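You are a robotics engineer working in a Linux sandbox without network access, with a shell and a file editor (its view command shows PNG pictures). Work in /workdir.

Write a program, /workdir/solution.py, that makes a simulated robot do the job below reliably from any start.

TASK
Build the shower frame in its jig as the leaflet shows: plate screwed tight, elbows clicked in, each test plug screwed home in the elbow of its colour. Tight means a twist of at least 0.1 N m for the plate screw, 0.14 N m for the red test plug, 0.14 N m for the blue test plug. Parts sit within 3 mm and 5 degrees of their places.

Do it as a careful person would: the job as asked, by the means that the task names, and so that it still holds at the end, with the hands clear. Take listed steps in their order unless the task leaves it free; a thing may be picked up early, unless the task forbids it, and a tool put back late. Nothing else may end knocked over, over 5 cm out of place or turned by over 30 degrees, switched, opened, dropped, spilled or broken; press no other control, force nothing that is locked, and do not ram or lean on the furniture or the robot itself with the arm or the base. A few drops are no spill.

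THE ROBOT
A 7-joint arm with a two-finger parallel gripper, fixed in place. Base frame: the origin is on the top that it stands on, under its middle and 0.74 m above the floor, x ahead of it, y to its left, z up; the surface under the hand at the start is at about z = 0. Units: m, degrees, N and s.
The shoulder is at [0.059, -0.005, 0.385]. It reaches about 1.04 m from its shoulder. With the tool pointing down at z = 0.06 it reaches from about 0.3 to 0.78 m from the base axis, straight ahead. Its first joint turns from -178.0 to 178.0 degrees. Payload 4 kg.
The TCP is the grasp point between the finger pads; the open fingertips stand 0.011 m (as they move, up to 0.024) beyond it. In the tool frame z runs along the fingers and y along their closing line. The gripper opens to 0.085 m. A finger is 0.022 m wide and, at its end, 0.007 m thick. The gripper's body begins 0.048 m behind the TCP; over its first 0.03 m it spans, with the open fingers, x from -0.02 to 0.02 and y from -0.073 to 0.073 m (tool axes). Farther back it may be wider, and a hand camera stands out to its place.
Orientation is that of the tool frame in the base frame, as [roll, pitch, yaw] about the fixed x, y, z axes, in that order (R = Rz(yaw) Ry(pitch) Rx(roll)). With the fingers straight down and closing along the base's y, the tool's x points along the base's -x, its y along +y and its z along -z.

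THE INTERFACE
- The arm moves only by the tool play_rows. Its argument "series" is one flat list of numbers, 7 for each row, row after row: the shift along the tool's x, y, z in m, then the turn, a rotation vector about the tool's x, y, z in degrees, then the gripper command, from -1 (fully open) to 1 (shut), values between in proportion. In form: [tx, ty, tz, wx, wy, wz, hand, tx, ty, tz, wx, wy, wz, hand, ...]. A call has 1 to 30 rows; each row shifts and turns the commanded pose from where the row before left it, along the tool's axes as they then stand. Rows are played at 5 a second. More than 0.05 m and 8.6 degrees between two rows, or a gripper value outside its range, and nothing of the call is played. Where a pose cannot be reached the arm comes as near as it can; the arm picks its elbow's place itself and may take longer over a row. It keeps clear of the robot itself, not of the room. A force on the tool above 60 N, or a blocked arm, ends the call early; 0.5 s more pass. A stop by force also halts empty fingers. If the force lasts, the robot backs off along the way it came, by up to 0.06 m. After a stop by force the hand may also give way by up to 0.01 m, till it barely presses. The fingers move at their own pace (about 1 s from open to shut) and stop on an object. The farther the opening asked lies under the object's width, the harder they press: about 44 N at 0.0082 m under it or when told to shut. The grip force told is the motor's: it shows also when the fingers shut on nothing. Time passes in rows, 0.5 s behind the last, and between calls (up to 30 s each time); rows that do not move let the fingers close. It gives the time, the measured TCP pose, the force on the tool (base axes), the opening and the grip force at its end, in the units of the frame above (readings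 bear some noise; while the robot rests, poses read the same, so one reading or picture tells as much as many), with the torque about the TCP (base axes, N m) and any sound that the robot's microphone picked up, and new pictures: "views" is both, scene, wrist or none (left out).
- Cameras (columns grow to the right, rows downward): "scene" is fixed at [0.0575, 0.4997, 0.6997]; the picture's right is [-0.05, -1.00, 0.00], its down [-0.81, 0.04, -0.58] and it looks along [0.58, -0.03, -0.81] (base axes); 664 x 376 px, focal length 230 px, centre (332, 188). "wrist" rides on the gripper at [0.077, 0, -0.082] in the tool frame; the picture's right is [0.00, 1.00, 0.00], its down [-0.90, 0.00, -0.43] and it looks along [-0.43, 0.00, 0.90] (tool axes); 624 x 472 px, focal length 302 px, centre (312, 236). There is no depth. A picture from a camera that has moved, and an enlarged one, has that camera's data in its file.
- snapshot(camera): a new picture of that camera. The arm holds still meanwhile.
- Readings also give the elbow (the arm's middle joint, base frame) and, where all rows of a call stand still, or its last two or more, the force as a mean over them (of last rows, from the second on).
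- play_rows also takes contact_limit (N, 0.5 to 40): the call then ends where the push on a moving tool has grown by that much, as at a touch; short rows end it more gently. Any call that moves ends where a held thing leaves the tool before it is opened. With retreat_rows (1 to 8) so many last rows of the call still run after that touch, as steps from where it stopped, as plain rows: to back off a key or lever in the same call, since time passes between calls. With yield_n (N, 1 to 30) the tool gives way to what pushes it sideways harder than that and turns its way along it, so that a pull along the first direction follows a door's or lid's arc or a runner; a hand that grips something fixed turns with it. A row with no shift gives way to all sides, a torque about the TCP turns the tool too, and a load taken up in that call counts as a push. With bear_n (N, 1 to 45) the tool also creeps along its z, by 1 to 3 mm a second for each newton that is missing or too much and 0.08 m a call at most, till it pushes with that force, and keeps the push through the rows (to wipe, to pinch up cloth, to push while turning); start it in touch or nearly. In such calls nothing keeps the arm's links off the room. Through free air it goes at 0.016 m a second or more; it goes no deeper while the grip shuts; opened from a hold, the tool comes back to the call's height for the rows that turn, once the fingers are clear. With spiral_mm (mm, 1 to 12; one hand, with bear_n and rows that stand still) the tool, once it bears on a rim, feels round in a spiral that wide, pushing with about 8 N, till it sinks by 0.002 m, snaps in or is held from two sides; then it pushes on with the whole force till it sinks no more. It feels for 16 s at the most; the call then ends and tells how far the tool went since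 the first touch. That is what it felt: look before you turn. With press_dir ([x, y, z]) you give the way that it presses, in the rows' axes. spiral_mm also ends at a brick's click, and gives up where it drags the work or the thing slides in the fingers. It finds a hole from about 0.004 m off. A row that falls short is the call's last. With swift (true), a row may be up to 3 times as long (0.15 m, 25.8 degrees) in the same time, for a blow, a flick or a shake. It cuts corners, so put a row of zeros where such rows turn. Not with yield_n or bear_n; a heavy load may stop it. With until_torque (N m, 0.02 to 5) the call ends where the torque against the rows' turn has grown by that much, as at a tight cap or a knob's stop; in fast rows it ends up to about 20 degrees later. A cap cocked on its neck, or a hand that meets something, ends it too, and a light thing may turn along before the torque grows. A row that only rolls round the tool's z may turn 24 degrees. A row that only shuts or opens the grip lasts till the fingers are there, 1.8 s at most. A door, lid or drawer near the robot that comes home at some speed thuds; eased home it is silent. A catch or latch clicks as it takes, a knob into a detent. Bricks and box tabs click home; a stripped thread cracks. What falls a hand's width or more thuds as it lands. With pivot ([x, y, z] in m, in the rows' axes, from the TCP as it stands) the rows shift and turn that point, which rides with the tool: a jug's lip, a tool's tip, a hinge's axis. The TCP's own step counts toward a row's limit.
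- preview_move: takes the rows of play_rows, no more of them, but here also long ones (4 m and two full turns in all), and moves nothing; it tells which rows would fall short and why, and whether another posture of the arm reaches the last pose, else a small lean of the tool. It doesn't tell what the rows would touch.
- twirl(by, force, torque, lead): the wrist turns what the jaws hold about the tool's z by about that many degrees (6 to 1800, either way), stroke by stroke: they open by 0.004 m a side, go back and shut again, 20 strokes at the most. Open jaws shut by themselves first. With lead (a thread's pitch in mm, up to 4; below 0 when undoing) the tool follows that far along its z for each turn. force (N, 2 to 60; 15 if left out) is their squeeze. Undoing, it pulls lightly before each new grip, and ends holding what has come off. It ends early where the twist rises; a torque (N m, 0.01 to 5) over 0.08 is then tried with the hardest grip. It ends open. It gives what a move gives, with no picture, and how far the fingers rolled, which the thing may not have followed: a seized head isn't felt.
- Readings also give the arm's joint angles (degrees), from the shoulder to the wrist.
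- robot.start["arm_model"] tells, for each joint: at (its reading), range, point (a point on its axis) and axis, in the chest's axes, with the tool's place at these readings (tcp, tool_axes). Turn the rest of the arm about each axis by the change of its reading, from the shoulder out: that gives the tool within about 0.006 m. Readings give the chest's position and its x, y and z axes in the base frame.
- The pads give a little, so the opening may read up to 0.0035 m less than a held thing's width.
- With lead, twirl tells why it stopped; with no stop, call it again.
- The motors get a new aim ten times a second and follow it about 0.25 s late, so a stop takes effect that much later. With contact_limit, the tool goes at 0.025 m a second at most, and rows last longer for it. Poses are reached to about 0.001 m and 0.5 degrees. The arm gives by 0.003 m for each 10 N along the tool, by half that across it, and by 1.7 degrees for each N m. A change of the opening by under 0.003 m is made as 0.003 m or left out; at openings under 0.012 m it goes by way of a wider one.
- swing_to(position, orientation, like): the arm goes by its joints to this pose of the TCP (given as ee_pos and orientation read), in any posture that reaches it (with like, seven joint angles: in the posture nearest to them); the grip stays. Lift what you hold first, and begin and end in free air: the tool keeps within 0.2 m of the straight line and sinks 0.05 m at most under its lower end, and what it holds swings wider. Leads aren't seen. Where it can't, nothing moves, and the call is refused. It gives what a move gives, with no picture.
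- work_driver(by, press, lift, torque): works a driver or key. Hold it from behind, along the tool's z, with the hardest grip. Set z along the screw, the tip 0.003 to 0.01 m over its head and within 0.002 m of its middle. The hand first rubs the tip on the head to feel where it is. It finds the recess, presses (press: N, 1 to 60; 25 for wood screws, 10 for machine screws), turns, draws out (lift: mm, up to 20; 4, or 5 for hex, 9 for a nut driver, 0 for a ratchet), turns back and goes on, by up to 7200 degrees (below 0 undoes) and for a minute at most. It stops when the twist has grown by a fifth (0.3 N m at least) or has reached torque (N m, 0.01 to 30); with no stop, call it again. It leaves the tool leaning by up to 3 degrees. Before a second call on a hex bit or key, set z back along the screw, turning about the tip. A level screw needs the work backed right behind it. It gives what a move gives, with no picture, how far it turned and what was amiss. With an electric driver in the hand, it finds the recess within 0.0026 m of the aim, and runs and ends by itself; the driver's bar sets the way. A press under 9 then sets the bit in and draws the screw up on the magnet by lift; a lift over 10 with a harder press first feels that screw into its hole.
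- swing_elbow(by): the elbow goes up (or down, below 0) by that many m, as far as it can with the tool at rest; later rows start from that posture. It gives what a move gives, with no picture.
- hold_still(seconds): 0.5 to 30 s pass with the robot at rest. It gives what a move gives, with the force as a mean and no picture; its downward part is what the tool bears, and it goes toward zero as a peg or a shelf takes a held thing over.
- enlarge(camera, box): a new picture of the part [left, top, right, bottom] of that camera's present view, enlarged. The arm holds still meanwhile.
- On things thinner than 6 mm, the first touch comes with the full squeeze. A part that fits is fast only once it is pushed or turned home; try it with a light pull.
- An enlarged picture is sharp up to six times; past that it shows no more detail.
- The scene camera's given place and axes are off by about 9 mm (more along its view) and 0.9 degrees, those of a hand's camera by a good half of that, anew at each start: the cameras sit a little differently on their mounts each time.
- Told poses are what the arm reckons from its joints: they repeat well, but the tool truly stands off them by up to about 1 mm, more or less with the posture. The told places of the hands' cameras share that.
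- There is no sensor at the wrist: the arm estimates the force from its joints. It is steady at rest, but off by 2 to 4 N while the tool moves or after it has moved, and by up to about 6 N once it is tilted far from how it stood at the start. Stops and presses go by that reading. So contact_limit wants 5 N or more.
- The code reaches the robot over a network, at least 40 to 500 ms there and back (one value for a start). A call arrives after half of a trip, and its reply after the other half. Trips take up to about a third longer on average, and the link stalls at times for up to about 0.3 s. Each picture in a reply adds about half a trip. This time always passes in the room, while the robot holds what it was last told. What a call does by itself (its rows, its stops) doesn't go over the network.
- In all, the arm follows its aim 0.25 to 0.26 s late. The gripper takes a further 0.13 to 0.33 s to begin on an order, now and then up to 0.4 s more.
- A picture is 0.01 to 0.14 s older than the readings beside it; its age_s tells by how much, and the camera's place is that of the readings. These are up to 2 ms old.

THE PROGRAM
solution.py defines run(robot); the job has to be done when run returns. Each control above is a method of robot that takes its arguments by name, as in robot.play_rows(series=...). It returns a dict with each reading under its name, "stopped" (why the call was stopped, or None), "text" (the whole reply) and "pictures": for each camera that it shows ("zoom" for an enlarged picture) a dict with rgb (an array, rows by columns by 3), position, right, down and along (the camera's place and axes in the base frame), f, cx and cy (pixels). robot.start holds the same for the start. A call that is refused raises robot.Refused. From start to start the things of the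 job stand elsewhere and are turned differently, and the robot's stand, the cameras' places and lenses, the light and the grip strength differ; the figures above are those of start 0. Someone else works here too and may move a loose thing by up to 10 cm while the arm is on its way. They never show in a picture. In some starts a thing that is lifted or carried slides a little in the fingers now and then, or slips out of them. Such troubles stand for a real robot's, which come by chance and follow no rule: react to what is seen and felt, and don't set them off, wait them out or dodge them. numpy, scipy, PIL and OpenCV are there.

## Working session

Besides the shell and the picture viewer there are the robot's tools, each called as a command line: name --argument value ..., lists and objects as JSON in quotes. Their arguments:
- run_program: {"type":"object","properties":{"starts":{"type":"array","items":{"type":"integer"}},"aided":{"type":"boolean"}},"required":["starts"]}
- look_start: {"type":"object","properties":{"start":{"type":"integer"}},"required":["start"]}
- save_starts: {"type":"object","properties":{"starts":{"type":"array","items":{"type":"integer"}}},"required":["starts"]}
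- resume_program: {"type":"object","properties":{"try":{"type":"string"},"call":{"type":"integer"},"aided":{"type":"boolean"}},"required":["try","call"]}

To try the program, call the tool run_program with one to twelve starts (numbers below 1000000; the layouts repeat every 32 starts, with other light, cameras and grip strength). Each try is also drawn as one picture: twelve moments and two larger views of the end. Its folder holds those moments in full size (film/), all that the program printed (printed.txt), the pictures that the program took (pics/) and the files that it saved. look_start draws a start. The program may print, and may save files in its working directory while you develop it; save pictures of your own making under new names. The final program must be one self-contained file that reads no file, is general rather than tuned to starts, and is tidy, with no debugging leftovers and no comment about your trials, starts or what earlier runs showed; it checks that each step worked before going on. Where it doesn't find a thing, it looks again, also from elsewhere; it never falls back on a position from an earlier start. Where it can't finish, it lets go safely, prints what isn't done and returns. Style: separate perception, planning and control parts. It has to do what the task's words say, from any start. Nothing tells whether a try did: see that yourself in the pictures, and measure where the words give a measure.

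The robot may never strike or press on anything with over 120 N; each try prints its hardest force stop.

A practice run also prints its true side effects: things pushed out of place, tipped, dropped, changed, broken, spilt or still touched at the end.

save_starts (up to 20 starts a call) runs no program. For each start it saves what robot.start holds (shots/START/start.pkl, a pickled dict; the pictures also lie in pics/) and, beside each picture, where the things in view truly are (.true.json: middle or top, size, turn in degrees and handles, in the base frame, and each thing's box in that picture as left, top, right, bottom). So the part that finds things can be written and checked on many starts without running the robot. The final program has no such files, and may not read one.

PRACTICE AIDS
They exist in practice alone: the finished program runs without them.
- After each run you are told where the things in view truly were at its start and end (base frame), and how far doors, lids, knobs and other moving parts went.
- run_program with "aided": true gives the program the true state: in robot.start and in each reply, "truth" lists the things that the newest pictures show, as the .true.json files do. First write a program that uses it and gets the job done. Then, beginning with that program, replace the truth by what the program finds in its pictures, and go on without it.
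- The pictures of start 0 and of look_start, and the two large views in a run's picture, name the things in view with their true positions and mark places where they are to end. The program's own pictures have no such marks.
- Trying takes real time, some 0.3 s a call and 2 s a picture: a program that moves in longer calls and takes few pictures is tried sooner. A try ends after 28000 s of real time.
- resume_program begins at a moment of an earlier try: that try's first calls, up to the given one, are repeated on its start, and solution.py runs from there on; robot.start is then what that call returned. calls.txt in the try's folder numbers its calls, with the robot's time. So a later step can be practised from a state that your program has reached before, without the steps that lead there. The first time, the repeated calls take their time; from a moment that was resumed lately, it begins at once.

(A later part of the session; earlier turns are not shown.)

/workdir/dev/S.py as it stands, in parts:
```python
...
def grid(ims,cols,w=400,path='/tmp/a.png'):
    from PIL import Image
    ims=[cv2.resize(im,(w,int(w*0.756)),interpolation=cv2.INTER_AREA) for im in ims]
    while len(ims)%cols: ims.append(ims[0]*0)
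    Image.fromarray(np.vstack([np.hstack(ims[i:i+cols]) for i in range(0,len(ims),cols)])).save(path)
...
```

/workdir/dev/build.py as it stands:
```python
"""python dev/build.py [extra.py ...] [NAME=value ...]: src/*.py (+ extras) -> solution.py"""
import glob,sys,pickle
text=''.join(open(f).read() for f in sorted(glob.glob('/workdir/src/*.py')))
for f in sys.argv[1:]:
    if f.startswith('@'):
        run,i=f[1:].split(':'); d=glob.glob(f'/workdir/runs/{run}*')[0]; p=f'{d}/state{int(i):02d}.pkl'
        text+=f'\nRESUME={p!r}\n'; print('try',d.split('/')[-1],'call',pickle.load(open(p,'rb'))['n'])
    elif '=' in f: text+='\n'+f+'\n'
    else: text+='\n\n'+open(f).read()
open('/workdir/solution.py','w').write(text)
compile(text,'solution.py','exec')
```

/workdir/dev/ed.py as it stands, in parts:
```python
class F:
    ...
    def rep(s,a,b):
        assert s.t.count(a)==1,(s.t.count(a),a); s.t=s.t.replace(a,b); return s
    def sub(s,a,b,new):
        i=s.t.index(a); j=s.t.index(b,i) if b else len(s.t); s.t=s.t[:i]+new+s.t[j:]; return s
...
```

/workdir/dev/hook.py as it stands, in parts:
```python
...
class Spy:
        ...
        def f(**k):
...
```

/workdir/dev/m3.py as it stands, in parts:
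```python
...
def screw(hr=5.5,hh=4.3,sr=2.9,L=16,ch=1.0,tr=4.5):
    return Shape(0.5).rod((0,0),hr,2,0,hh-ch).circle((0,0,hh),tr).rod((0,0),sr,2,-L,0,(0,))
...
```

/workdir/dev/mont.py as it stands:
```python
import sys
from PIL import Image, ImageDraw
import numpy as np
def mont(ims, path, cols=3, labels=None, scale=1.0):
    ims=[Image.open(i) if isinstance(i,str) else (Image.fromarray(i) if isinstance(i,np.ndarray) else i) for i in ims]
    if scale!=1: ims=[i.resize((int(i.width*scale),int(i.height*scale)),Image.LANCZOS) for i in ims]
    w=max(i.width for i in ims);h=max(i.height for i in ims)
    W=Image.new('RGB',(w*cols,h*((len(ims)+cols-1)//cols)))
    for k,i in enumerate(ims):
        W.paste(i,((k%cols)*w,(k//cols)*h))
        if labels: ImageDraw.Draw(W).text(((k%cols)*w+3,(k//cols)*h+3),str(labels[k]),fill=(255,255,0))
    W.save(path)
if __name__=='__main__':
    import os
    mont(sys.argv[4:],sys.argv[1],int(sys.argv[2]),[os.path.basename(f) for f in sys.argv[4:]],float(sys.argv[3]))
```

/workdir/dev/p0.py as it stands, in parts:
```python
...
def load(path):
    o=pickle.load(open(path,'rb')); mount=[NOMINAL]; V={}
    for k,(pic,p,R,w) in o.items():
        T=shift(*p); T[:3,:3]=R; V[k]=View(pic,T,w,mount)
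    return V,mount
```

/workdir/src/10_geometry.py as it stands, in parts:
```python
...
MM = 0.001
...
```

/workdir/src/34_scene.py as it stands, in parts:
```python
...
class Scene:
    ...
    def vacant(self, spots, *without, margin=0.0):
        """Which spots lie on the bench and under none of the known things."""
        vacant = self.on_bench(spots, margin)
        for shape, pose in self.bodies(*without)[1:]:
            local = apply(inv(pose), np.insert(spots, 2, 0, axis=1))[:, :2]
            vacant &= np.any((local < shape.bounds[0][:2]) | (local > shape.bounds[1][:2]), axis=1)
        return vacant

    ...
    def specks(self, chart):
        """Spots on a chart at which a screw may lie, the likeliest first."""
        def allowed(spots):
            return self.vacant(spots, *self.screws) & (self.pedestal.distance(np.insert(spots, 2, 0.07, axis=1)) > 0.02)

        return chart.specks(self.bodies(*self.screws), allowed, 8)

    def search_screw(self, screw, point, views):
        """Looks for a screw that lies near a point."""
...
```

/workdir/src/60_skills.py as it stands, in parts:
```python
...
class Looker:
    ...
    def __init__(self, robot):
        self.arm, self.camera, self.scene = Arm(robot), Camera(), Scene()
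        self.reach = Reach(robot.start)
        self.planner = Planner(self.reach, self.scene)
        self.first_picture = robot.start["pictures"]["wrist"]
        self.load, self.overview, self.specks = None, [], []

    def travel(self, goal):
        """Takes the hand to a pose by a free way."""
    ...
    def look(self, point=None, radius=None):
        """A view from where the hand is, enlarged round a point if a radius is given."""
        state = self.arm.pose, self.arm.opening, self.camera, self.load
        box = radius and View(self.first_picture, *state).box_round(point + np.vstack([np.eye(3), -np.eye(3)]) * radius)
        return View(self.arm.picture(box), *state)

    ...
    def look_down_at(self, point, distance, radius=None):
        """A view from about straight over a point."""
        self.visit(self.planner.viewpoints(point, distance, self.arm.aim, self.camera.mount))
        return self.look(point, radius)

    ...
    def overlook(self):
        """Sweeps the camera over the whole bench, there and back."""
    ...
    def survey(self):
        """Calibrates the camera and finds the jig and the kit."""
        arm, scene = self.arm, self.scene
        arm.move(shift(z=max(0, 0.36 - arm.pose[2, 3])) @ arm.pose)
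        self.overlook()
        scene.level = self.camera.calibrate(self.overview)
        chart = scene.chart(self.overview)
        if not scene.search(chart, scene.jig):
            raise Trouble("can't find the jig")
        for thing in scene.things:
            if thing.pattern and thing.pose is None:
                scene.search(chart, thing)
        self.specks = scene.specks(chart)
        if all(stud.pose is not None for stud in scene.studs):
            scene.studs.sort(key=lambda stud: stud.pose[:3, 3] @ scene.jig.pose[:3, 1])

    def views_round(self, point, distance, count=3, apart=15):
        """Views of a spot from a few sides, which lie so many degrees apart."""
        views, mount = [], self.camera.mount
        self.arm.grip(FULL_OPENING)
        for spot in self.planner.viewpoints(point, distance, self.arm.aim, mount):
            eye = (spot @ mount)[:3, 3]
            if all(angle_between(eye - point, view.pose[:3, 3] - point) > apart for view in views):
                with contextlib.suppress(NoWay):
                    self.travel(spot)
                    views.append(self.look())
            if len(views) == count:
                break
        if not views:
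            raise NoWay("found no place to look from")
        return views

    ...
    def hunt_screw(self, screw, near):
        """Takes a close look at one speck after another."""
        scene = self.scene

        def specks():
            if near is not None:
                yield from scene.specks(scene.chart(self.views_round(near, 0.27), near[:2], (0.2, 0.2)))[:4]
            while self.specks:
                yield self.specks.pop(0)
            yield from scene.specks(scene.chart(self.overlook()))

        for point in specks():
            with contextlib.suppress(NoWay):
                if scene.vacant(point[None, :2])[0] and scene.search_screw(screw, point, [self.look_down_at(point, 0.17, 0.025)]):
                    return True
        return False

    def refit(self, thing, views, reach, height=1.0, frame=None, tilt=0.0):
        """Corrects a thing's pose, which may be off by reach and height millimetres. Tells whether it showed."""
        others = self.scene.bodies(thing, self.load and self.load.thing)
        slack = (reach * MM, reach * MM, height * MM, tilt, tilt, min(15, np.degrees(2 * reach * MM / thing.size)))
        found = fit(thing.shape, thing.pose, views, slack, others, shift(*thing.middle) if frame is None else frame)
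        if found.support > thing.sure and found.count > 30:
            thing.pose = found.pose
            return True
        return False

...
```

```bash
cd /workdir/dev; cat ../runs/049_start172/pics/412_zoom.json | head -c 600; echo; cat > t45.py <<'E'
from S import *
from PIL import Image
def view_of(run,name,mount):
    d=glob.glob(f'/workdir/runs/{run}*')[0]; j=json.load(open(f'{d}/pics/{name}.json')); j['rgb']=np.array(Image.open(f'{d}/pics/{name}.png').convert('RGB')); return j
ims=[view_of('049_start172',n,None)['rgb'] for n in ('397_wrist','401_wrist','405_wrist','408_zoom','412_zoom','414_wrist')]
grid(ims,3,430)
E
python t45.py; sed -n '/^class View/,/def project/p' ../src/30_perception.py
```

```text
{"position": [0.5377, 0.0088, 0.1656], "right": [0.8256, -0.5643, 0.0034], "down": [-0.5097, -0.743, 0.4338], "along": [-0.2422, -0.3598, -0.9011], "f": 1618.0, "cx": 317.4, "cy": 493.5, "age_s": 0.034}
class View:
    """A picture with the state of the hand when it was taken."""

    def __init__(self, picture, tool, opening, camera, load=None):
        self.picture, self.tool, self.opening, self.camera = picture, tool, opening, camera
        self.load = load
        self.rgb = np.asarray(picture["rgb"], np.uint8)
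        self.focal, self.centre = picture["f"], np.array([picture["cx"], picture["cy"]]) - 0.5
        self.size = np.array(self.rgb.shape[1::-1])
        self.tones = (4000 * cv2.GaussianBlur(np.sqrt(self.rgb.astype(np.float32) + 10), (0, 0), 0.7)).astype(np.uint16)
        self.hand = hand_shape(round(opening, 4))

    @property
    def pose(self):
        return self.tool @ self.camera.mount

    def project(self, points):
```

View /tmp/a.png

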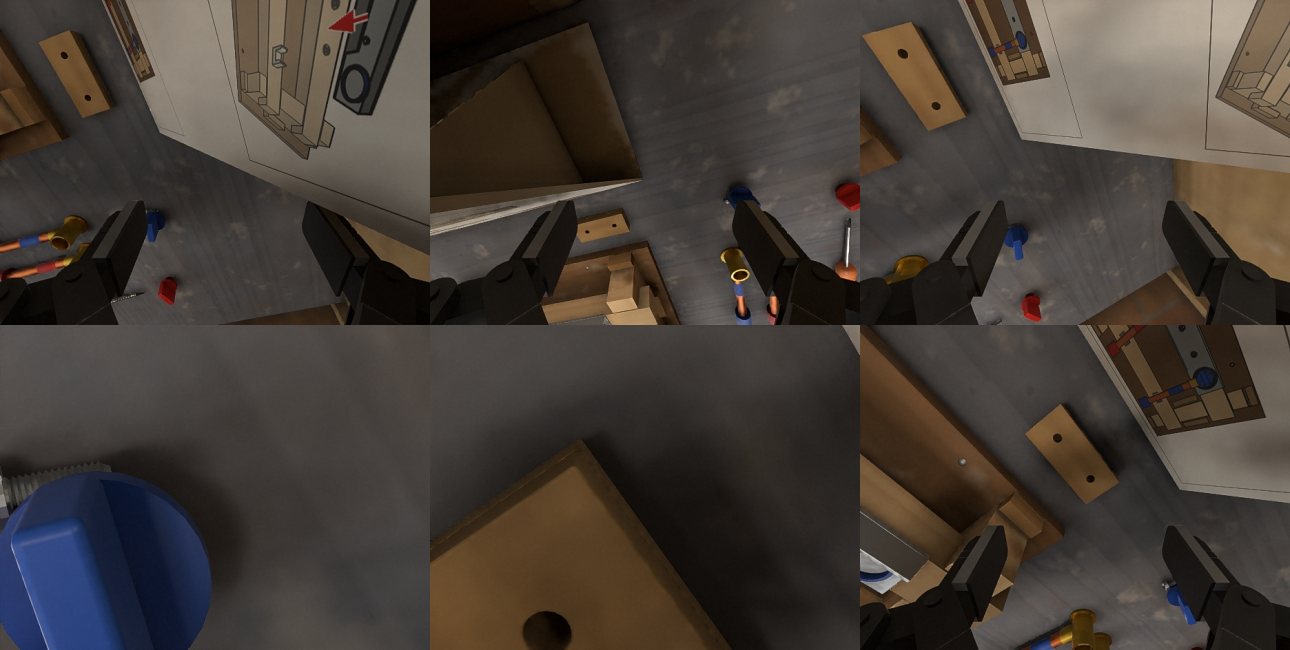

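```bash
cd /workdir/dev; cat > _e.py <<'E'
from ed import F
with F('src/60_skills.py') as f:
    f.rep("self.load, self.overview, self.specks = None, [], []","self.load, self.overview, self.specks, self.blanks = None, [], [], []")
    f.rep("self.specks = scene.specks(chart)\n","self.specks = scene.specks(chart)[:8]\n")
    f.rep('''    def views_round(self, point, distance, count=3, apart=15):
        """Views of a spot from a few sides, which lie so many degrees apart."""
        views, mount = [], self.camera.mount
''','''    def views_round(self, point, distance, count=3, apart=15, radius=None, taken=()):
        """Views of a spot from a few sides, which lie so many degrees apart and from those already taken."""
        views, mount = [], self.camera.mount
''')
    f.rep('''> apart for view in views):
                with contextlib.suppress(NoWay):
                    self.travel(spot)
                    views.append(self.look())
''','''> apart for view in [*taken, *views]):
                with contextlib.suppress(NoWay):
                    self.travel(spot)
                    views.append(self.look(point, radius))
''')
    f.sub('''        """Takes a close look at one speck after another."""''','''    def refit(''','''        """Takes a close look at one speck after another, and from two more sides at what seems to be a screw."""
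        scene = self.scene

        def fresh(points, count):
            return [point for point in points if all(np.linalg.norm(point - blank) > 8 * MM for blank in self.blanks)][:count]

        def specks():
            if near is not None:
                chart = scene.chart(self.views_round(near, 0.27), near[:2], (0.2, 0.2))
                yield from sorted(fresh(scene.specks(chart), 4), key=lambda point: np.linalg.norm(point - near))
            while self.specks:
                yield self.specks.pop(0)
            yield from fresh(scene.specks(scene.chart(self.overlook())), 8)

        for point in specks():
            with contextlib.suppress(NoWay):
                if not scene.vacant(point[None, :2])[0]:
                    continue
                self.blanks.append(point)
                view = self.look_down_at(point, 0.17, 0.025)
                if (scene.search_screw(screw, point, [view])
                        and self.refit(screw, self.views_round(screw.middle, 0.17, 2, 20, 0.025, [view]), 2, 1.5)):
                    self.blanks = []
                    return True
            screw.pose = None
        return False

''')
with F('src/34_scene.py') as f:
    f.rep("allowed, 8)","allowed, 60)")
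E
python _e.py; cd ..; sed -n '/    def hunt(self/,/    def look_round/p' src/60_skills.py; python dev/build.py dev/hook.py @049_start172:7
```

```text
    def hunt(self, thing):
        """Finds a thing that isn't where it was, or whose place isn't known."""
        last, near = thing.pose, None if thing.pose is None else thing.middle
        thing.pose = None
        try:
            found = self.hunt_screw(thing, near) if thing in self.scene.screws else self.hunt_part(thing, near, last)
        finally:
            thing.lost = thing.pose is None
            thing.pose = last if thing.lost else thing.pose
        if not found:
            raise Trouble(f"can't find the {thing.name}")

    def look_round(self, thing):
try 049_start172 call 292
```

```bash
cd /workdir; ls; wc -l src/*.py; tail -30 solution.py
```

```text
dev
pics
runs
shots
solution.py
src
start0
   244 src/10_geometry.py
   162 src/20_parts.py
    50 src/22_patterns.py
   240 src/30_perception.py
   114 src/32_finding.py
   131 src/33_tumbled.py
   157 src/34_scene.py
   422 src/40_planning.py
   119 src/42_grasps.py
   110 src/50_control.py
   422 src/60_skills.py
   373 src/70_job.py
  2544 total
        st = pickle.load(open(RESUME, 'rb'))
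        Reach.__init__ = lambda s, start: s.__dict__.update(st['reach'])
        spy.start = dict(robot.start, pictures={'wrist': st['lens']})
    b = B[0] = Builder(spy)
    if RESUME:
        spy.n, first = st['n'], st['i']; b.camera.mount, b.arm.aim, b.arm.order = st['mount'], st['aim'], st['order']
        by = {t.name: t for t in b.scene.things}
        for n, p, ip in st['things']:
            by[n].pose = p
            if ip: by[n].riding, by[n].lost, by[n].colours = ip
        b.scene.studs = [by[n] for n in st['studs']]; b.scene.__dict__.update(st['scene'])
        b.overview = [View(p, T, w, b.camera) for p, T, w in st['overview']]
        b.specks = st.get('specks', [])
        if st['load']: b.load = Load(by[st['load'][0]], *st['load'][1:])
    try:
        for i, (name, step) in enumerate(b.steps()):
            if i < first: continue
            if i: save_state(b, spy, i)
            if i == STOP: break
            log(f'=== {i} {name} (call {spy.n}, cpu {time.process_time():.0f})'); ok = b.attempt(name, step)
            log(f'  truth', *[f"{t['name']} {t['centre']} {t['yaw']} t{t['tilt']};" for t in spy.truth])
            if not ok: raise Trouble('GAVE UP ' + name)
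            if i == 0:
                pickle.dump([(v.picture, v.tool, v.opening) for v in b.overview], open('survey.pkl', 'wb'))
                log('level', b.scene.level, *[f'\n   {t.name} {show(t.pose) if t.pose is not None else None}' for t in b.scene.things])
        else: save_state(b, spy, i + 1); b.withdraw(); _print('BUILT')
    except Exception:
        save_state(b, spy, 99); log(traceback.format_exc()); print(traceback.format_exc().splitlines()[-1])

RESUME='/workdir/runs/049_start172/state07.pkl'
```

resume_program --try "049_start172" --call 292 --aided true

```text
start 172: the program ran to its end; ended at 2160 s after 623 calls; force stops 0; side effects: none; picture: runs/050_start172/film.png
truly, at the start (base frame, m): housed stud middle [0.275, 0.544, 0.032], turned 6.0 degrees; housed stud middle [0.311, -0.178, 0.032], turned 8.0 degrees; drilled noggin middle [0.342, 0.411, 0.016], turned -3.0 degrees; clip noggin middle [0.331, 0.31, 0.029], turned 0.0 degrees; mixer plate middle [0.48, 0.156, 0.01], turned -96.0 degrees; red elbow tail middle [0.258, -0.303, 0.02], turned -88.0 degrees; red test plug middle [0.439, -0.414, 0.019], turned 108.0 degrees; plate screw middle [0.518, -0.181, 0.004], turned 176.0 degrees; blue elbow tail middle [0.269, -0.245, 0.02], turned -90.0 degrees; blue test plug middle [0.477, -0.267, 0.019], turned 73.0 degrees; leaflet middle [0.634, 0.065, 0.133], turned -90.0 degrees
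truly, at the end (base frame, m): housed stud middle [0.296, 0.2, 0.047], turned 0.0 degrees; housed stud middle [0.295, -0.07, 0.047], turned 0.0 degrees; drilled noggin middle [0.355, 0.065, 0.062], turned 90.0 degrees; clip noggin middle [0.236, 0.065, 0.075], turned 90.0 degrees; mixer plate middle [0.356, 0.065, 0.088], turned -90.0 degrees; red elbow tail middle [0.258, -0.303, 0.02], turned -88.0 degrees; red test plug middle [0.439, -0.414, 0.019], turned 108.0 degrees; blue elbow tail middle [0.269, -0.245, 0.02], turned -90.0 degrees; blue test plug middle [0.477, -0.267, 0.019], turned 73.0 degrees
second plate screw in its insert: the second plate screw has left the fingers
second plate screw in its insert: the second plate screw has left the fingers
second plate screw in its insert: can't find the second plate screw
second plate screw in its insert: can't find the second plate screw
second plate screw in its insert: can't find the second plate screw
second plate screw in its insert: can't find the second plate screw
second plate screw in its insert: can't find the second plate screw
<run_path>.Trouble: GAVE UP second plate screw in its insert
```

```bash
cd /workdir; ls runs | tail -5; ls runs/050_start172 | head -30; grep -v '^ *$' runs/050_start172/log.txt | cut -c1-220 | head -120
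```

```text
049_start173
049_start174
049_start175
049_start176
050_start172
calls.txt
film
film.png
fit001.pkl
fit002.pkl
fit008.pkl
fit009.pkl
fit010.pkl
fit013.pkl
fit014.pkl
fit015.pkl
fit016.pkl
fit017.pkl
fit021.pkl
fit022.pkl
fit023.pkl
fit027.pkl
fit028.pkl
fit029.pkl
fit030.pkl
log.txt
pics
printed.txt
solution.py
state07.pkl
state99.pkl
=== 7 second plate screw in its insert (call 292, cpu 1)
 hunt second plate screw False
  #293 play_rows 1  t632.3 [355.7, 90.3, 124.2] [-180.0, -0.1, -0.4] F[0.4, -0.2, -1.7] T[0.1, 0.04, -0.03] w85.1 g0 q[16, 33, -1, 132, 2, 14, -19] ez0.74
  #294 play_rows 3  t634.0 [355.5, 90.0, 135.6] [-179.9, -0.2, -0.4] F[-0.5, 0.1, -0.4] T[0.01, -0.17, 0.02] w85.1 g0 q[16, 31, -1, 132, 1, 17, -18] ez0.75
  #295 swing_to 0 {'like': [-23, 43, 0, 99, 0, 38, 32]} t637.7 [500.9, -191.1, 135.6] [-179.7, 0.2, 8.7] F[-0.6, 0.0, -0.4] T[0.1, -0.06, -0.09] w85.1 g0 q[-24, 43, -1, 99, 0, 38, 32] ez0.69
  #296 play_rows 6  t639.8 [501.1, -190.4, 84.0] [-179.8, 0.2, 8.7] F[-0.3, -1.0, 1.2] T[0.17, 0.01, 0.04] w85.1 g0 q[-24, 49, 0, 100, 1, 32, 32] ez0.66
  #298 play_rows 3  t642.6 [500.7, -190.4, 96.1] [-179.8, 0.1, 8.7] F[-0.1, -0.2, 0.0] T[0.13, 0.01, -0.02] w85.1 g0 q[-24, 48, -1, 100, 1, 33, 32] ez0.67
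  #299 swing_to 0 {'like': [-19, 47, 0, 101, 0, 32, -62]} t648.4 [508.6, -158.6, 96.0] [-179.9, 0.0, -81.6] F[0.4, -1.2, -0.7] T[0.28, -0.11, -0.02] w85.1 g0 q[-19, 47, 1, 101, -2, 32, -60] ez0.67
  #300 play_rows 5  t650.2 [508.6, -158.4, 89.5] [-179.9, 0.0, -81.5] F[-0.6, -0.1, 1.2] T[0.11, -0.09, -0.03] w85.1 g0 q[-19, 48, 1, 101, -2, 31, -60] ez0.67
  #302 play_rows 3  t652.3 [508.5, -158.8, 107.1] [-179.9, 0.0, -81.5] F[0.4, -0.4, 0.0] T[0.08, 0.01, -0.09] w85.1 g0 q[-19, 46, 1, 101, -2, 33, -60] ez0.68
  #303 swing_to 0 {'like': [-24, 41, 0, 127, 7, -8, 25]} t657.7 [469.5, -179.6, 106.9] [169.7, -17.2, 10.2] F[-0.5, -2.4, -1.3] T[0.25, -0.12, 0.02] w85.1 g0 q[-24, 40, 0, 127, 10, -8, 23] ez0.70
  #304 play_rows 5  t659.6 [469.8, -179.6, 78.3] [169.7, -17.2, 10.2] F[-1.5, 0.3, 0.5] T[-0.12, -0.22, 0.03] w85.1 g0 q[-24, 45, 1, 127, 10, -12, 23] ez0.68
 fit1 refit second plate screw s0.42 n560 (523.9 -180.9 6.3 y-2.57 t79.0) d[-0.3   0.07  0.03][-0.58  0.    0.11]
  truth mixer plate [0.356, 0.065, 0.088] -90.0 t0; plate screw [0.518, -0.181, 0.004] 176.0 t79;
 found (523.9 -180.9 6.3 y-2.57 t79.0) middle [ 517.91 -180.65    5.16]
  #306 play_rows 3  t661.8 [470.2, -179.6, 107.2] [169.7, -17.2, 10.2] F[-1.4, -0.8, 1.0] T[0.07, -0.29, -0.03] w85.1 g0 q[-24, 40, 0, 127, 10, -7, 23] ez0.70
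  #307 swing_to 0 {'like': [-10, 41, 0, 114, 0, 25, 32]} t664.5 [464.1, -72.1, 107.0] [-180.0, -0.2, 22.1] F[-0.2, -0.2, -0.2] T[0.09, -0.22, -0.08] w85.1 g0 q[-12, 41, -2, 114, 2, 25, 30] ez0.70
  #308 play_rows 5  t666.4 [464.1, -72.4, 100.8] [-180.0, -0.3, 22.1] F[-0.4, -0.2, -0.4] T[0.03, -0.06, 0.0] w85.1 g0 q[-12, 42, -2, 114, 2, 24, 30] ez0.70
 fit2 refit screw stand s0.87 n227 (480.2 -60.2 -0.8 y89.98 t0.0) d[-1.03  0.26 -0.13][ 0.  0. -0.]
  #310 swing_to 0 {'like': [-21, 37, 0, 86, 0, 57, 29]} t669.8 [542.0, -183.1, 243.0] [180.0, 0.0, 8.4] F[-0.5, -1.2, -0.1] T[0.22, -0.1, -0.05] w85.1 g0 q[-20, 37, 1, 86, -1, 57, 30] ez0.72
 round blue test plug s0.69 n286
 round screw stand s0.85 n260
 round blue elbow s0.69 n442
 round red test plug s0.60 n263
 round red elbow s0.66 n442
  #312 swing_to 0 {'like': [-23, 48, 0, 99, 0, 33, 20]} t675.9 [504.4, -185.6, 95.2] [179.9, 0.2, -2.4] F[0.1, -1.0, 0.7] T[0.19, -0.06, 0.06] w85.1 g0 q[-23, 48, 0, 99, 1, 33, 20] ez0.67
  #313 play_rows 5  t677.7 [504.6, -185.8, 74.4] [179.9, 0.2, -2.3] F[0.6, 0.2, 1.5] T[-0.05, 0.2, -0.08] w85.1 g0 q[-23, 50, 0, 99, 1, 31, 20] ez0.66
 fit8 refit second plate screw s0.54 n297 (523.5 -181.2 5.2 y-2.81 t79.0) d[ 1.02 -0.26 -0.6 ][ 0.24  0.   -0.05]
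  #315 play_rows 1  t681.2 [504.7, -185.7, 74.5] [179.9, 0.2, -2.7] F[0.3, 0.2, 0.6] T[-0.04, 0.2, -0.08] w21.2 g0 q[-23, 50, 0, 99, 0, 31, 20] ez0.66
  #316 play_rows 5  t683.1 [525.3, -181.1, 47.1] [179.9, 0.2, -2.7] F[-0.1, -0.3, 0.4] T[-0.01, -0.04, 0.04] w21.2 g0 q[-21, 55, 0, 95, 0, 30, 18] ez0.63
 fit9 refit second plate screw s0.57 n288 (524.0 -181.1 5.6 y-2.60 t79.0) d[-0.3   0.07  0.55][-0.2   0.    0.04]
  #318 play_rows 4  t685.3 [525.1, -181.1, 47.2] [180.0, -0.3, -2.7] F[0.1, -1.0, -0.1] T[0.16, 0.02, 0.03] w21.2 g0 q[-22, 54, 0, 96, 0, 29, 19] ez0.63
  #319 play_rows 6 {'contact_limit': 9} t687.4 [525.6, -181.3, 28.6] [180.0, -0.3, -2.7] F[-0.6, -0.6, 0.5] T[0.01, -0.13, 0.01] w21.2 g0 q[-22, 57, 0, 96, 0, 28, 19] ez0.62
  #320 play_rows 7 {'contact_limit': 6} t690.0 [525.6, -181.2, 24.3] [180.0, -0.3, -2.7] F[-0.2, -1.3, 0.5] T[0.12, -0.04, 0.03] w21.2 g0 q[-22, 57, 0, 95, 0, 27, 19] ez0.61 stopped in row 7: the force on the tool change
  #321 play_rows 1  t691.8 [525.8, -181.2, 24.5] [180.0, -0.3, -2.7] F[0.0, -1.3, 1.0] T[0.12, -0.03, 0.01] w10.8 g55 q[-22, 57, 0, 95, 0, 27, 19] ez0.61
  #322 play_rows 5  t693.7 [525.7, -181.5, 36.5] [180.0, -0.3, -2.7] F[1.1, -1.0, 0.0] T[0.11, 0.1, 0.01] w10.8 g55 q[-22, 56, 0, 96, 0, 28, 19] ez0.62
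 fit10 weigh second plate screw s0.79 n200 d[-0.23 -0.02 -0.02][ 0.51 -1.14  0.  ]
  #324 play_rows 5  t696.3 [525.3, -181.2, 109.1] [180.0, -0.3, -2.7] F[-0.4, -0.7, 0.4] T[0.14, -0.08, -0.11] w10.8 g55 q[-22, 47, 0, 96, 0, 37, 19] ez0.67
  #325 swing_to 0 {'like': [-26, 61, 0, 61, -1, 57, -118]} t704.3 [634.3, -274.2, 109.0] [179.9, 0.7, -144.6] F[0.2, 0.0, -1.0] T[0.0, 0.07, 0.05] w10.8 g55 q[-25, 61, 2, 61, -3, 58, -117] ez0.59
  #326 play_rows 7  t706.5 [634.4, -274.2, 43.5] [179.9, 0.7, -144.6] F[-0.1, -0.5, 0.7] T[-0.01, -0.05, -0.04] w10.8 g54 q[-25, 67, 3, 61, -4, 52, -116] ez0.55
  #327 play_rows 10 {'contact_limit': 7} t709.4 [635.4, -274.9, 24.6] [-180.0, 0.7, -144.6] F[-0.1, -0.7, 5.6] T[0.1, 0.14, 0.02] w10.8 g54 q[-25, 69, 3, 60, -4, 50, -116] ez0.53
  #328 play_rows 1  t711.3 [635.4, -274.9, 24.5] [179.9, 0.7, -144.6] F[0.7, -0.9, 0.3] T[0.11, 0.06, 0.04] w21.2 g0 q[-25, 69, 3, 60, -4, 50, -116] ez0.53
  #329 play_rows 6  t713.4 [634.9, -274.2, 70.1] [179.9, 0.7, -144.6] F[-0.1, -0.7, 1.2] T[0.04, -0.1, -0.17] w21.2 g0 q[-24, 65, 3, 61, -5, 54, -116] ez0.56
  #330 play_rows 1  t715.4 [634.8, -274.9, 70.3] [179.8, 0.7, -144.6] F[0.4, -1.2, 0.2] T[0.18, -0.02, -0.18] w85.1 g0 q[-24, 65, 3, 61, -5, 54, -116] ez0.56
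  #331 play_rows 3  t716.9 [634.5, -274.7, 96.2] [179.9, 0.7, -144.6] F[-1.1, -0.9, -0.8] T[0.09, -0.24, -0.06] w85.1 g0 q[-24, 62, 4, 61, -5, 56, -116] ez0.58
  #332 swing_to 0 {'like': [-27, 53, 0, 54, 0, 74, -88]} t719.4 [626.5, -289.1, 241.5] [-180.0, 0.0, -114.9] F[0.1, -1.6, -1.6] T[0.12, 0.0, 0.03] w85.1 g0 q[-28, 53, -1, 54, 1, 74, -88] ez0.64
 round blue test plug s0.63 n253
 round screw stand s0.78 n216
  #334 swing_to 0 {'like': [-27, 26, 0, 106, 0, 48, -88]} t725.2 [433.5, -191.4, 241.6] [-179.9, 0.0, -115.0] F[0.3, -1.3, 0.7] T[0.12, -0.09, 0.09] w85.1 g0 q[-28, 26, -1, 106, 0, 48, -88] ez0.76
  #335 swing_to 0 {'like': [-46, 42, 0, 111, 52, -2, -47]} t728.8 [461.1, -399.3, 144.0] [178.7, -27.6, -40.6] F[-1.3, 0.0, -0.1] T[-0.02, -0.24, 0.0] w85.1 g0 q[-46, 42, -1, 111, 46, -1, -42] ez0.70
  #336 swing_to 0 {'like': [-64, 57, 0, 117, 103, -51, -7]} t732.6 [423.5, -210.7, 100.2] [-179.8, -49.8, 34.7] F[0.4, -1.1, 1.0] T[0.13, 0.04, 0.11] w85.1 g0 q[-64, 57, 0, 117, 104, -51, -8] ez0.61
  #337 swing_to 0 {'like': [-53, 66, 0, 80, 114, -57, -43]} t735.4 [595.2, -310.2, 99.9] [179.8, -50.0, 35.3] F[-0.3, -0.2, -0.6] T[0.01, -0.25, 0.0] w85.1 g0 q[-52, 66, 2, 80, 113, -58, -42] ez0.56
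  #338 play_rows 6  t737.4 [595.2, -310.0, 39.2] [179.8, -50.1, 35.3] F[-0.2, 1.3, -0.9] T[-0.12, -0.12, -0.06] w85.1 g0 q[-52, 73, 1, 77, 110, -56, -38] ez0.51
 fit13 refit second plate screw s0.62 n292 (637.9 -274.4 4.9 y-143.01 t78.9) d[ 0.89  1.06 -0.34][-1.48  0.    0.29]
  #340 play_rows 1  t740.8 [595.2, -310.0, 39.3] [179.7, -50.0, 35.3] F[-0.4, 1.5, -1.3] T[-0.13, -0.17, -0.08] w20.9 g0 q[-52, 73, 1, 77, 110, -56, -38] ez0.51
  #341 play_rows 6  t742.8 [626.6, -282.7, 46.6] [-179.8, -49.8, 36.1] F[-0.8, 0.8, 0.1] T[-0.12, -0.17, -0.18] w20.9 g0 q[-48, 72, 1, 76, 110, -55, -40] ez0.51
 fit14 refit second plate screw s0.68 n305 (637.7 -274.9 4.8 y-142.82 t78.9) d[0.19 0.3  0.46][-0.19  0.    0.04]
  #343 play_rows 4  t745.1 [626.7, -282.7, 46.6] [179.5, -49.6, 37.2] F[-0.2, 1.1, 0.3] T[-0.1, -0.08, -0.16] w20.9 g0 q[-48, 72, 1, 76, 110, -55, -40] ez0.51
  #344 play_rows 6 {'contact_limit': 9} t747.2 [626.6, -283.9, 27.6] [179.5, -49.6, 37.2] F[0.2, -0.3, 0.5] T[0.05, -0.09, 0.03] w20.9 g0 q[-48, 74, 1, 74, 109, -54, -39] ez0.50
  #345 play_rows 7 {'contact_limit': 6} t749.5 [626.6, -283.9, 24.2] [179.6, -49.6, 37.1] F[-1.1, 0.0, 1.3] T[0.09, -0.18, 0.0] w20.9 g0 q[-48, 75, 1, 74, 109, -54, -39] ez0.49 stopped in row 7: the force on the tool cha
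  #346 play_rows 1  t751.3 [626.6, -284.1, 24.3] [-179.8, -49.8, 36.6] F[0.5, -0.9, 1.3] T[0.09, -0.04, 0.06] w10.4 g55 q[-48, 75, 1, 74, 110, -55, -39] ez0.49
  #347 play_rows 5  t753.2 [626.0, -283.3, 36.1] [-179.7, -49.8, 36.6] F[0.0, 1.0, 0.2] T[0.0, -0.08, -0.11] w10.4 g55 q[-48, 74, 1, 75, 110, -55, -40] ez0.50
 fit15 weigh second plate screw s0.51 n201 d[ 0.12  0.59 -0.13][-2.03 -0.94  0.06]
  #349 play_rows 5  t756.3 [626.3, -283.4, 117.8] [179.9, -49.8, 36.8] F[0.2, -0.8, -0.1] T[0.19, -0.11, 0.1] w10.4 g55 q[-47, 64, 3, 79, 112, -58, -45] ez0.57
  #350 swing_to 0 {'like': [-27, 12, 0, 134, 112, -25, -45]} t759.2 [584.6, -169.2, 222.7] [170.8, -40.0, 44.8] F[0.2, 0.1, -0.4] T[0.05, -0.09, -0.02] w0.0 g44 q[-36, 38, 3, 106, 110, -42, -43] ez0.71 heard: thud stoppe
!!! second plate screw in its insert: the second plate screw has left the fingers
 hunt second plate screw (594.9 -164.2 -0.3 y-123.19 t68.4)
  #351 play_rows 1  t761.5 [584.4, -171.9, 220.4] [170.9, -39.9, 44.5] F[-0.3, -0.2, -0.5] T[0.02, -0.17, 0.02] w85.1 g0 q[-36, 39, 3, 106, 110, -42, -43] ez0.71
  #352 swing_to 0 {'like': [-46, 30, 0, 129, 102, -40, -22]} t767.5 [458.6, -131.8, 221.6] [170.8, -39.9, 44.5] F[-0.6, -0.1, 1.6] T[-0.11, -0.11, 0.02] w85.1 g0 q[-46, 30, 0, 129, 102, -40, -22] ez0.75
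  #353 swing_to 0 {'like': [-31, 30, 0, 118, 51, 1, 19]} t771.1 [515.3, -280.2, 215.6] [150.4, -9.8, 40.9] F[-2.2, -0.1, 0.3] T[-0.03, -0.35, 0.03] w85.1 g0 q[-32, 30, -1, 118, 58, 1, 12] ez0.75
  #354 swing_to 0 {'like': [-16, 30, 0, 108, 0, 42, 60]} t774.8 [463.3, -117.6, 206.6] [179.8, 0.0, 43.5] F[0.3, 0.0, 0.0] T[-0.08, -0.12, 0.02] w85.1 g0 q[-16, 30, 0, 108, 0, 42, 60] ez0.75
  #355 swing_to 0 {'like': [-16, 46, 0, 75, 0, 59, 60]} t777.3 [607.9, -160.3, 205.7] [179.9, 0.0, 43.5] F[-0.5, -0.9, 0.2] T[0.18, -0.08, -0.1] w85.1 g0 q[-16, 46, 0, 75, 0, 59, 60] ez0.68
  #356 play_rows 5  t779.1 [607.5, -161.1, 177.6] [179.8, 0.0, 43.5] F[-0.1, 0.3, 0.9] T[0.0, -0.01, 0.1] w85.1 g0 q[-16, 48, 0, 77, 0, 55, 60] ez0.67
  #358 play_rows 4  t781.6 [607.8, -160.4, 246.0] [179.8, 0.0, 43.5] F[-0.9, -0.6, -1.4] T[0.17, -0.34, 0.02] w85.1 g0 q[-16, 43, 0, 73, 0, 64, 60] ez0.69
  #359 swing_to 0 {'like': [-16, 26, 0, 106, 0, 48, 60]} t784.3 [462.3, -119.5, 245.7] [179.7, 0.0, 43.5] F[0.6, -0.8, -0.3] T[0.15, 0.01, 0.05] w85.1 g0 q[-18, 26, -1, 106, 1, 48, 59] ez0.76
  #360 swing_to 0 {'like': [-17, 33, 0, 110, 0, 37, 1]} t788.3 [461.0, -124.3, 176.8] [180.0, 0.0, -16.5] F[0.5, -2.0, 0.7] T[0.26, 0.02, -0.14] w85.1 g0 q[-17, 33, 0, 110, 0, 37, 1] ez0.74
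  #361 swing_to 0 {'like': [-17, 48, 0, 77, 0, 55, 1]} t790.8 [603.6, -168.1, 177.3] [180.0, 0.1, -16.4] F[-0.1, -1.5, 0.5] T[0.2, -0.18, -0.07] w85.1 g0 q[-17, 48, 1, 77, -1, 55, 2] ez0.67
  #363 play_rows 3  t793.0 [603.4, -168.4, 211.5] [180.0, 0.0, -16.4] F[0.6, -2.4, 0.0] T[0.37, -0.06, -0.09] w85.1 g0 q[-17, 45, 1, 76, -1, 59, 1] ez0.68
  #364 swing_to 0 {'like': [-16, 35, 0, 114, 1, 11, 59]} t797.0 [548.7, -143.3, 169.3] [162.4, -9.6, 45.1] F[-0.9, 0.4, 0.2] T[-0.1, -0.24, -0.09] w85.1 g0 q[-17, 35, 0, 114, 2, 11, 58] ez0.73
  #366 swing_to 0 {'like': [-30, 63, 0, 63, -26, 64, 150]} t803.5 [633.9, -197.5, 111.4] [167.5, -20.5, 108.0] F[0.3, 0.4, 0.6] T[-0.01, -0.01, 0.06] w85.1 g0 q[-31, 63, -2, 63, -24, 64, 149] ez0.58
  #367 play_rows 5  t805.4 [634.1, -196.8, 69.8] [167.5, -20.5, 108.0] F[0.3, -0.1, -0.4] T[0.11, -0.05, 0.07] w85.1 g0 q[-32, 67, -2, 63, -24, 60, 150] ez0.55
  #369 play_rows 3  t807.9 [634.0, -197.3, 108.9] [167.5, -20.5, 108.0] F[0.4, 0.5, 0.8] T[-0.05, -0.02, -0.03] w85.1 g0 q[-31, 63, -1, 63, -25, 63, 149] ez0.58
  #370 swing_to 0 {'like': [-22, 55, 0, 75, 0, 49, 122]} t810.5 [601.0, -220.1, 108.6] [-179.9, -0.1, 99.7] F[-0.4, 0.0, 1.0] T[0.05, -0.17, 0.0] w85.1 g0 q[-23, 56, -2, 75, 2, 49, 121] ez0.62
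  #371 play_rows 5  t812.3 [600.9, -220.3, 83.7] [-179.9, -0.1, 99.7] F[0.2, -1.4, -0.1] T[0.11, 0.06, 0.02] w85.1 g0 q[-23, 58, -2, 76, 2, 47, 121] ez0.61
  #373 play_rows 4  t815.5 [601.1, -220.2, 166.2] [-179.9, -0.1, 99.7] F[-0.4, -0.7, 0.1] T[0.06, -0.16, -0.06] w85.1 g0 q[-24, 51, -3, 74, 2, 56, 120] ez0.65
  #374 swing_to 0 {'like': [-23, 46, 0, 83, 0, 50, 32]} t821.2 [562.8, -213.0, 166.0] [-179.9, -0.2, 8.9] F[-0.5, -0.5, 0.0] T[0.02, -0.18, 0.09] w85.1 g0 q[-23, 46, 0, 84, -1, 50, 32] ez0.68
  #375 play_rows 6  t823.2 [562.7, -213.3, 89.1] [-179.9, -0.2, 8.9] F[0.2, -0.2, -0.1] T[-0.06, 0.04, 0.04] w85.1 g0 q[-23, 54, 0, 85, -1, 41, 33] ez0.63
  #377 play_rows 3  t825.4 [563.0, -213.5, 114.8] [-179.9, -0.2, 8.9] F[-0.2, 1.0, -0.2] T[-0.13, 0.04, 0.17] w85.1 g0 q[-23, 51, 0, 85, 0, 44, 32] ez0.65
  #378 swing_to 0 {'like': [-39, 56, 0, 78, -28, 56, 66]} t828.2 [551.1, -244.1, 114.7] [-158.9, -11.6, 6.4] F[-0.5, -0.6, -0.9] T[0.11, -0.05, -0.04] w85.1 g0 q[-40, 56, -1, 78, -27, 56, 65] ez0.62
  #379 play_rows 5  t830.0 [550.7, -244.2, 75.0] [-159.0, -11.6, 6.4] F[1.4, -0.6, 0.8] T[0.14, 0.14, 0.16] w85.1 g0 q[-40, 60, -2, 78, -27, 52, 66] ez0.59
 fit16 refit second plate screw s0.55 n591 (588.2 -199.2 5.3 y52.80 t79.0) d[ 0.72  0.19 -0.31][ 0.45  0.   -0.09]
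  truth mixer plate [0.356, 0.065, 0.088] -90.0 t0; plate screw [0.585, -0.204, 0.004] -2.0 t79;
 found (588.2 -199.2 5.3 y52.80 t79.0) middle [ 584.53 -204.      4.09]
  #381 play_rows 3  t832.3 [550.9, -243.5, 114.9] [-159.0, -11.6, 6.4] F[1.0, -0.6, -0.8] T[0.12, 0.09, 0.11] w85.1 g0 q[-40, 56, -1, 79, -26, 56, 64] ez0.62
  #382 swing_to 0 {'like': [-10, 40, 0, 114, 0, 26, 32]} t835.1 [464.5, -72.8, 114.7] [-179.8, -0.1, 21.8] F[-0.1, -1.0, 0.7] T[0.19, -0.13, 0.04] w85.1 g0 q[-11, 40, 0, 114, 0, 26, 32] ez0.71
  #383 play_rows 5  t837.0 [463.9, -73.5, 100.6] [-179.7, -0.1, 21.7] F[-0.3, -1.6, 0.7] T[0.21, -0.21, 0.01] w85.1 g0 q[-11, 42, 0, 114, 0, 24, 32] ez0.70
 fit17 refit screw stand s0.87 n228 (480.2 -60.2 -0.7 y89.92 t0.0) d[-0.02  0.04  0.02][ 0.    0.   -0.05]
  #385 swing_to 0 {'like': [-21, 45, 0, 69, 0, 66, 29]} t840.8 [608.6, -206.2, 241.4] [179.9, 0.1, 8.8] F[0.2, -1.1, -0.3] T[0.16, -0.03, 0.05] w85.1 g0 q[-21, 46, 0, 69, 0, 66, 29] ez0.68
 round blue test plug s0.67 n258
 round screw stand s0.86 n260
 round red test plug s0.00 n0
  #387 swing_to 0 {'like': [-30, 49, 0, 86, -21, 45, -82]} t852.7 [576.6, -204.5, 137.5] [-179.8, 15.1, -127.2] F[0.6, -0.3, 0.5] T[0.09, -0.01, -0.01] w85.1 g0 q[-30, 49, 0, 86, -22, 44, -82] ez0.66
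  #388 play_rows 6  t854.8 [576.4, -204.1, 74.5] [-179.9, 15.0, -127.1] F[0.7, -0.7, 0.9] T[0.12, 0.06, -0.05] w85.1 g0 q[-30, 56, -1, 87, -24, 38, -79] ez0.62
 fit21 refit second plate screw s0.67 n277 (588.2 -199.5 5.8 y53.37 t79.0) d[-0.58 -0.15 -0.14][-0.57  0.    0.11]
  #390 play_rows 1  t858.3 [576.5, -204.1, 74.5] [-179.9, 15.0, -127.1] F[0.5, -0.7, 1.0] T[0.1, 0.04, -0.04] w20.9 g0 q[-30, 56, -1, 87, -23, 38, -79] ez0.62
  #391 play_rows 5  t860.2 [586.4, -201.8, 49.5] [-180.0, 15.0, -126.6] F[-0.3, -0.6, -0.3] T[0.08, -0.16, 0.0] w20.9 g0 q[-30, 59, -1, 85, -24, 37, -78] ez0.60
 fit22 refit second plate screw s0.63 n276 (588.2 -199.8 6.2 y53.26 t79.0) d[-0.4  -0.19 -0.14][ 0.11  0.   -0.02]
  #393 play_rows 4  t862.5 [586.4, -201.9, 49.6] [-179.9, 15.0, -126.6] F[-0.6, -0.7, 0.0] T[0.09, -0.2, -0.01] w20.9 g0 q[-30, 59, -1, 85, -24, 37, -78] ez0.60
  #394 play_rows 6 {'contact_limit': 9} t864.6 [586.9, -201.5, 30.5] [-180.0, 15.0, -126.6] F[-0.7, -0.5, 0.5] T[0.03, -0.07, 0.12] w20.9 g0 q[-30, 61, -1, 84, -24, 35, -77] ez0.59
  #395 play_rows 7 {'contact_limit': 6} t867.1 [587.0, -201.7, 26.2] [-179.9, 15.0, -126.6] F[-0.3, -0.1, 0.5] T[-0.02, 0.02, 0.03] w20.9 g0 q[-30, 62, -1, 84, -24, 35, -77] ez0.58 stopped in row 7: the force on the tool
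  #396 play_rows 1  t869.0 [587.1, -201.7, 26.4] [-179.9, 15.0, -126.6] F[0.3, -0.4, 0.6] T[0.01, 0.04, 0.05] w10.8 g55 q[-30, 62, -1, 84, -24, 35, -77] ez0.58
  #397 play_rows 5  t870.8 [587.0, -201.8, 38.2] [-179.9, 15.0, -126.6] F[0.2, -0.3, -0.5] T[0.04, -0.01, -0.09] w10.8 g55 q[-30, 60, -1, 84, -24, 36, -78] ez0.59
 fit23 weigh second plate screw s0.71 n195 d[ 0.29 -0.31  0.02][ 1.17  0.19 -0.  ]
  #399 play_rows 5  t873.5 [586.9, -201.5, 111.2] [-180.0, 15.0, -126.6] F[0.1, -0.8, 0.5] T[0.05, -0.08, 0.06] w10.8 g55 q[-28, 52, 1, 85, -23, 43, -80] ez0.64
  #400 swing_to 0 {'like': [-46, 69, 0, 44, -13, 76, -49]} t876.5 [550.4, -409.8, 110.8] [-179.7, 15.4, -98.6] F[0.0, -0.1, -0.2] T[0.02, -0.11, 0.02] w10.8 g54 q[-46, 70, 0, 43, -13, 77, -49] ez0.53
  #401 play_rows 7  t878.8 [550.3, -409.4, 45.2] [-179.7, 15.4, -98.6] F[0.0, -0.9, 0.3] T[0.07, -0.01, -0.06] w10.8 g55 q[-46, 75, 0, 43, -13, 71, -48] ez0.49
  #402 play_rows 10 {'contact_limit': 7} t881.9 [550.9, -409.7, 26.5] [-179.7, 15.4, -98.6] F[0.3, -1.1, 1.6] T[0.2, 0.0, 0.07] w10.8 g55 q[-46, 77, 0, 42, -13, 70, -47] ez0.48 stopped in row 10: the force on the tool ch
  #403 play_rows 1  t883.3 [550.6, -408.7, 26.4] [-179.7, 15.4, -98.6] F[-0.1, -1.2, 0.7] T[0.15, -0.07, 0.05] w20.3 g0 q[-46, 77, 0, 43, -13, 70, -47] ez0.48
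  #404 play_rows 6  t885.4 [549.8, -408.9, 76.3] [-179.7, 15.4, -98.6] F[1.3, -2.2, 0.6] T[0.35, 0.15, 0.01] w20.3 g0 q[-46, 72, 0, 44, -13, 73, -48] ez0.51
  #405 play_rows 1  t887.5 [549.7, -408.8, 75.9] [-179.7, 15.4, -98.6] F[1.2, -2.1, 0.7] T[0.34, 0.13, 0.01] w85.1 g0 q[-46, 72, 0, 44, -13, 74, -48] ez0.51
```

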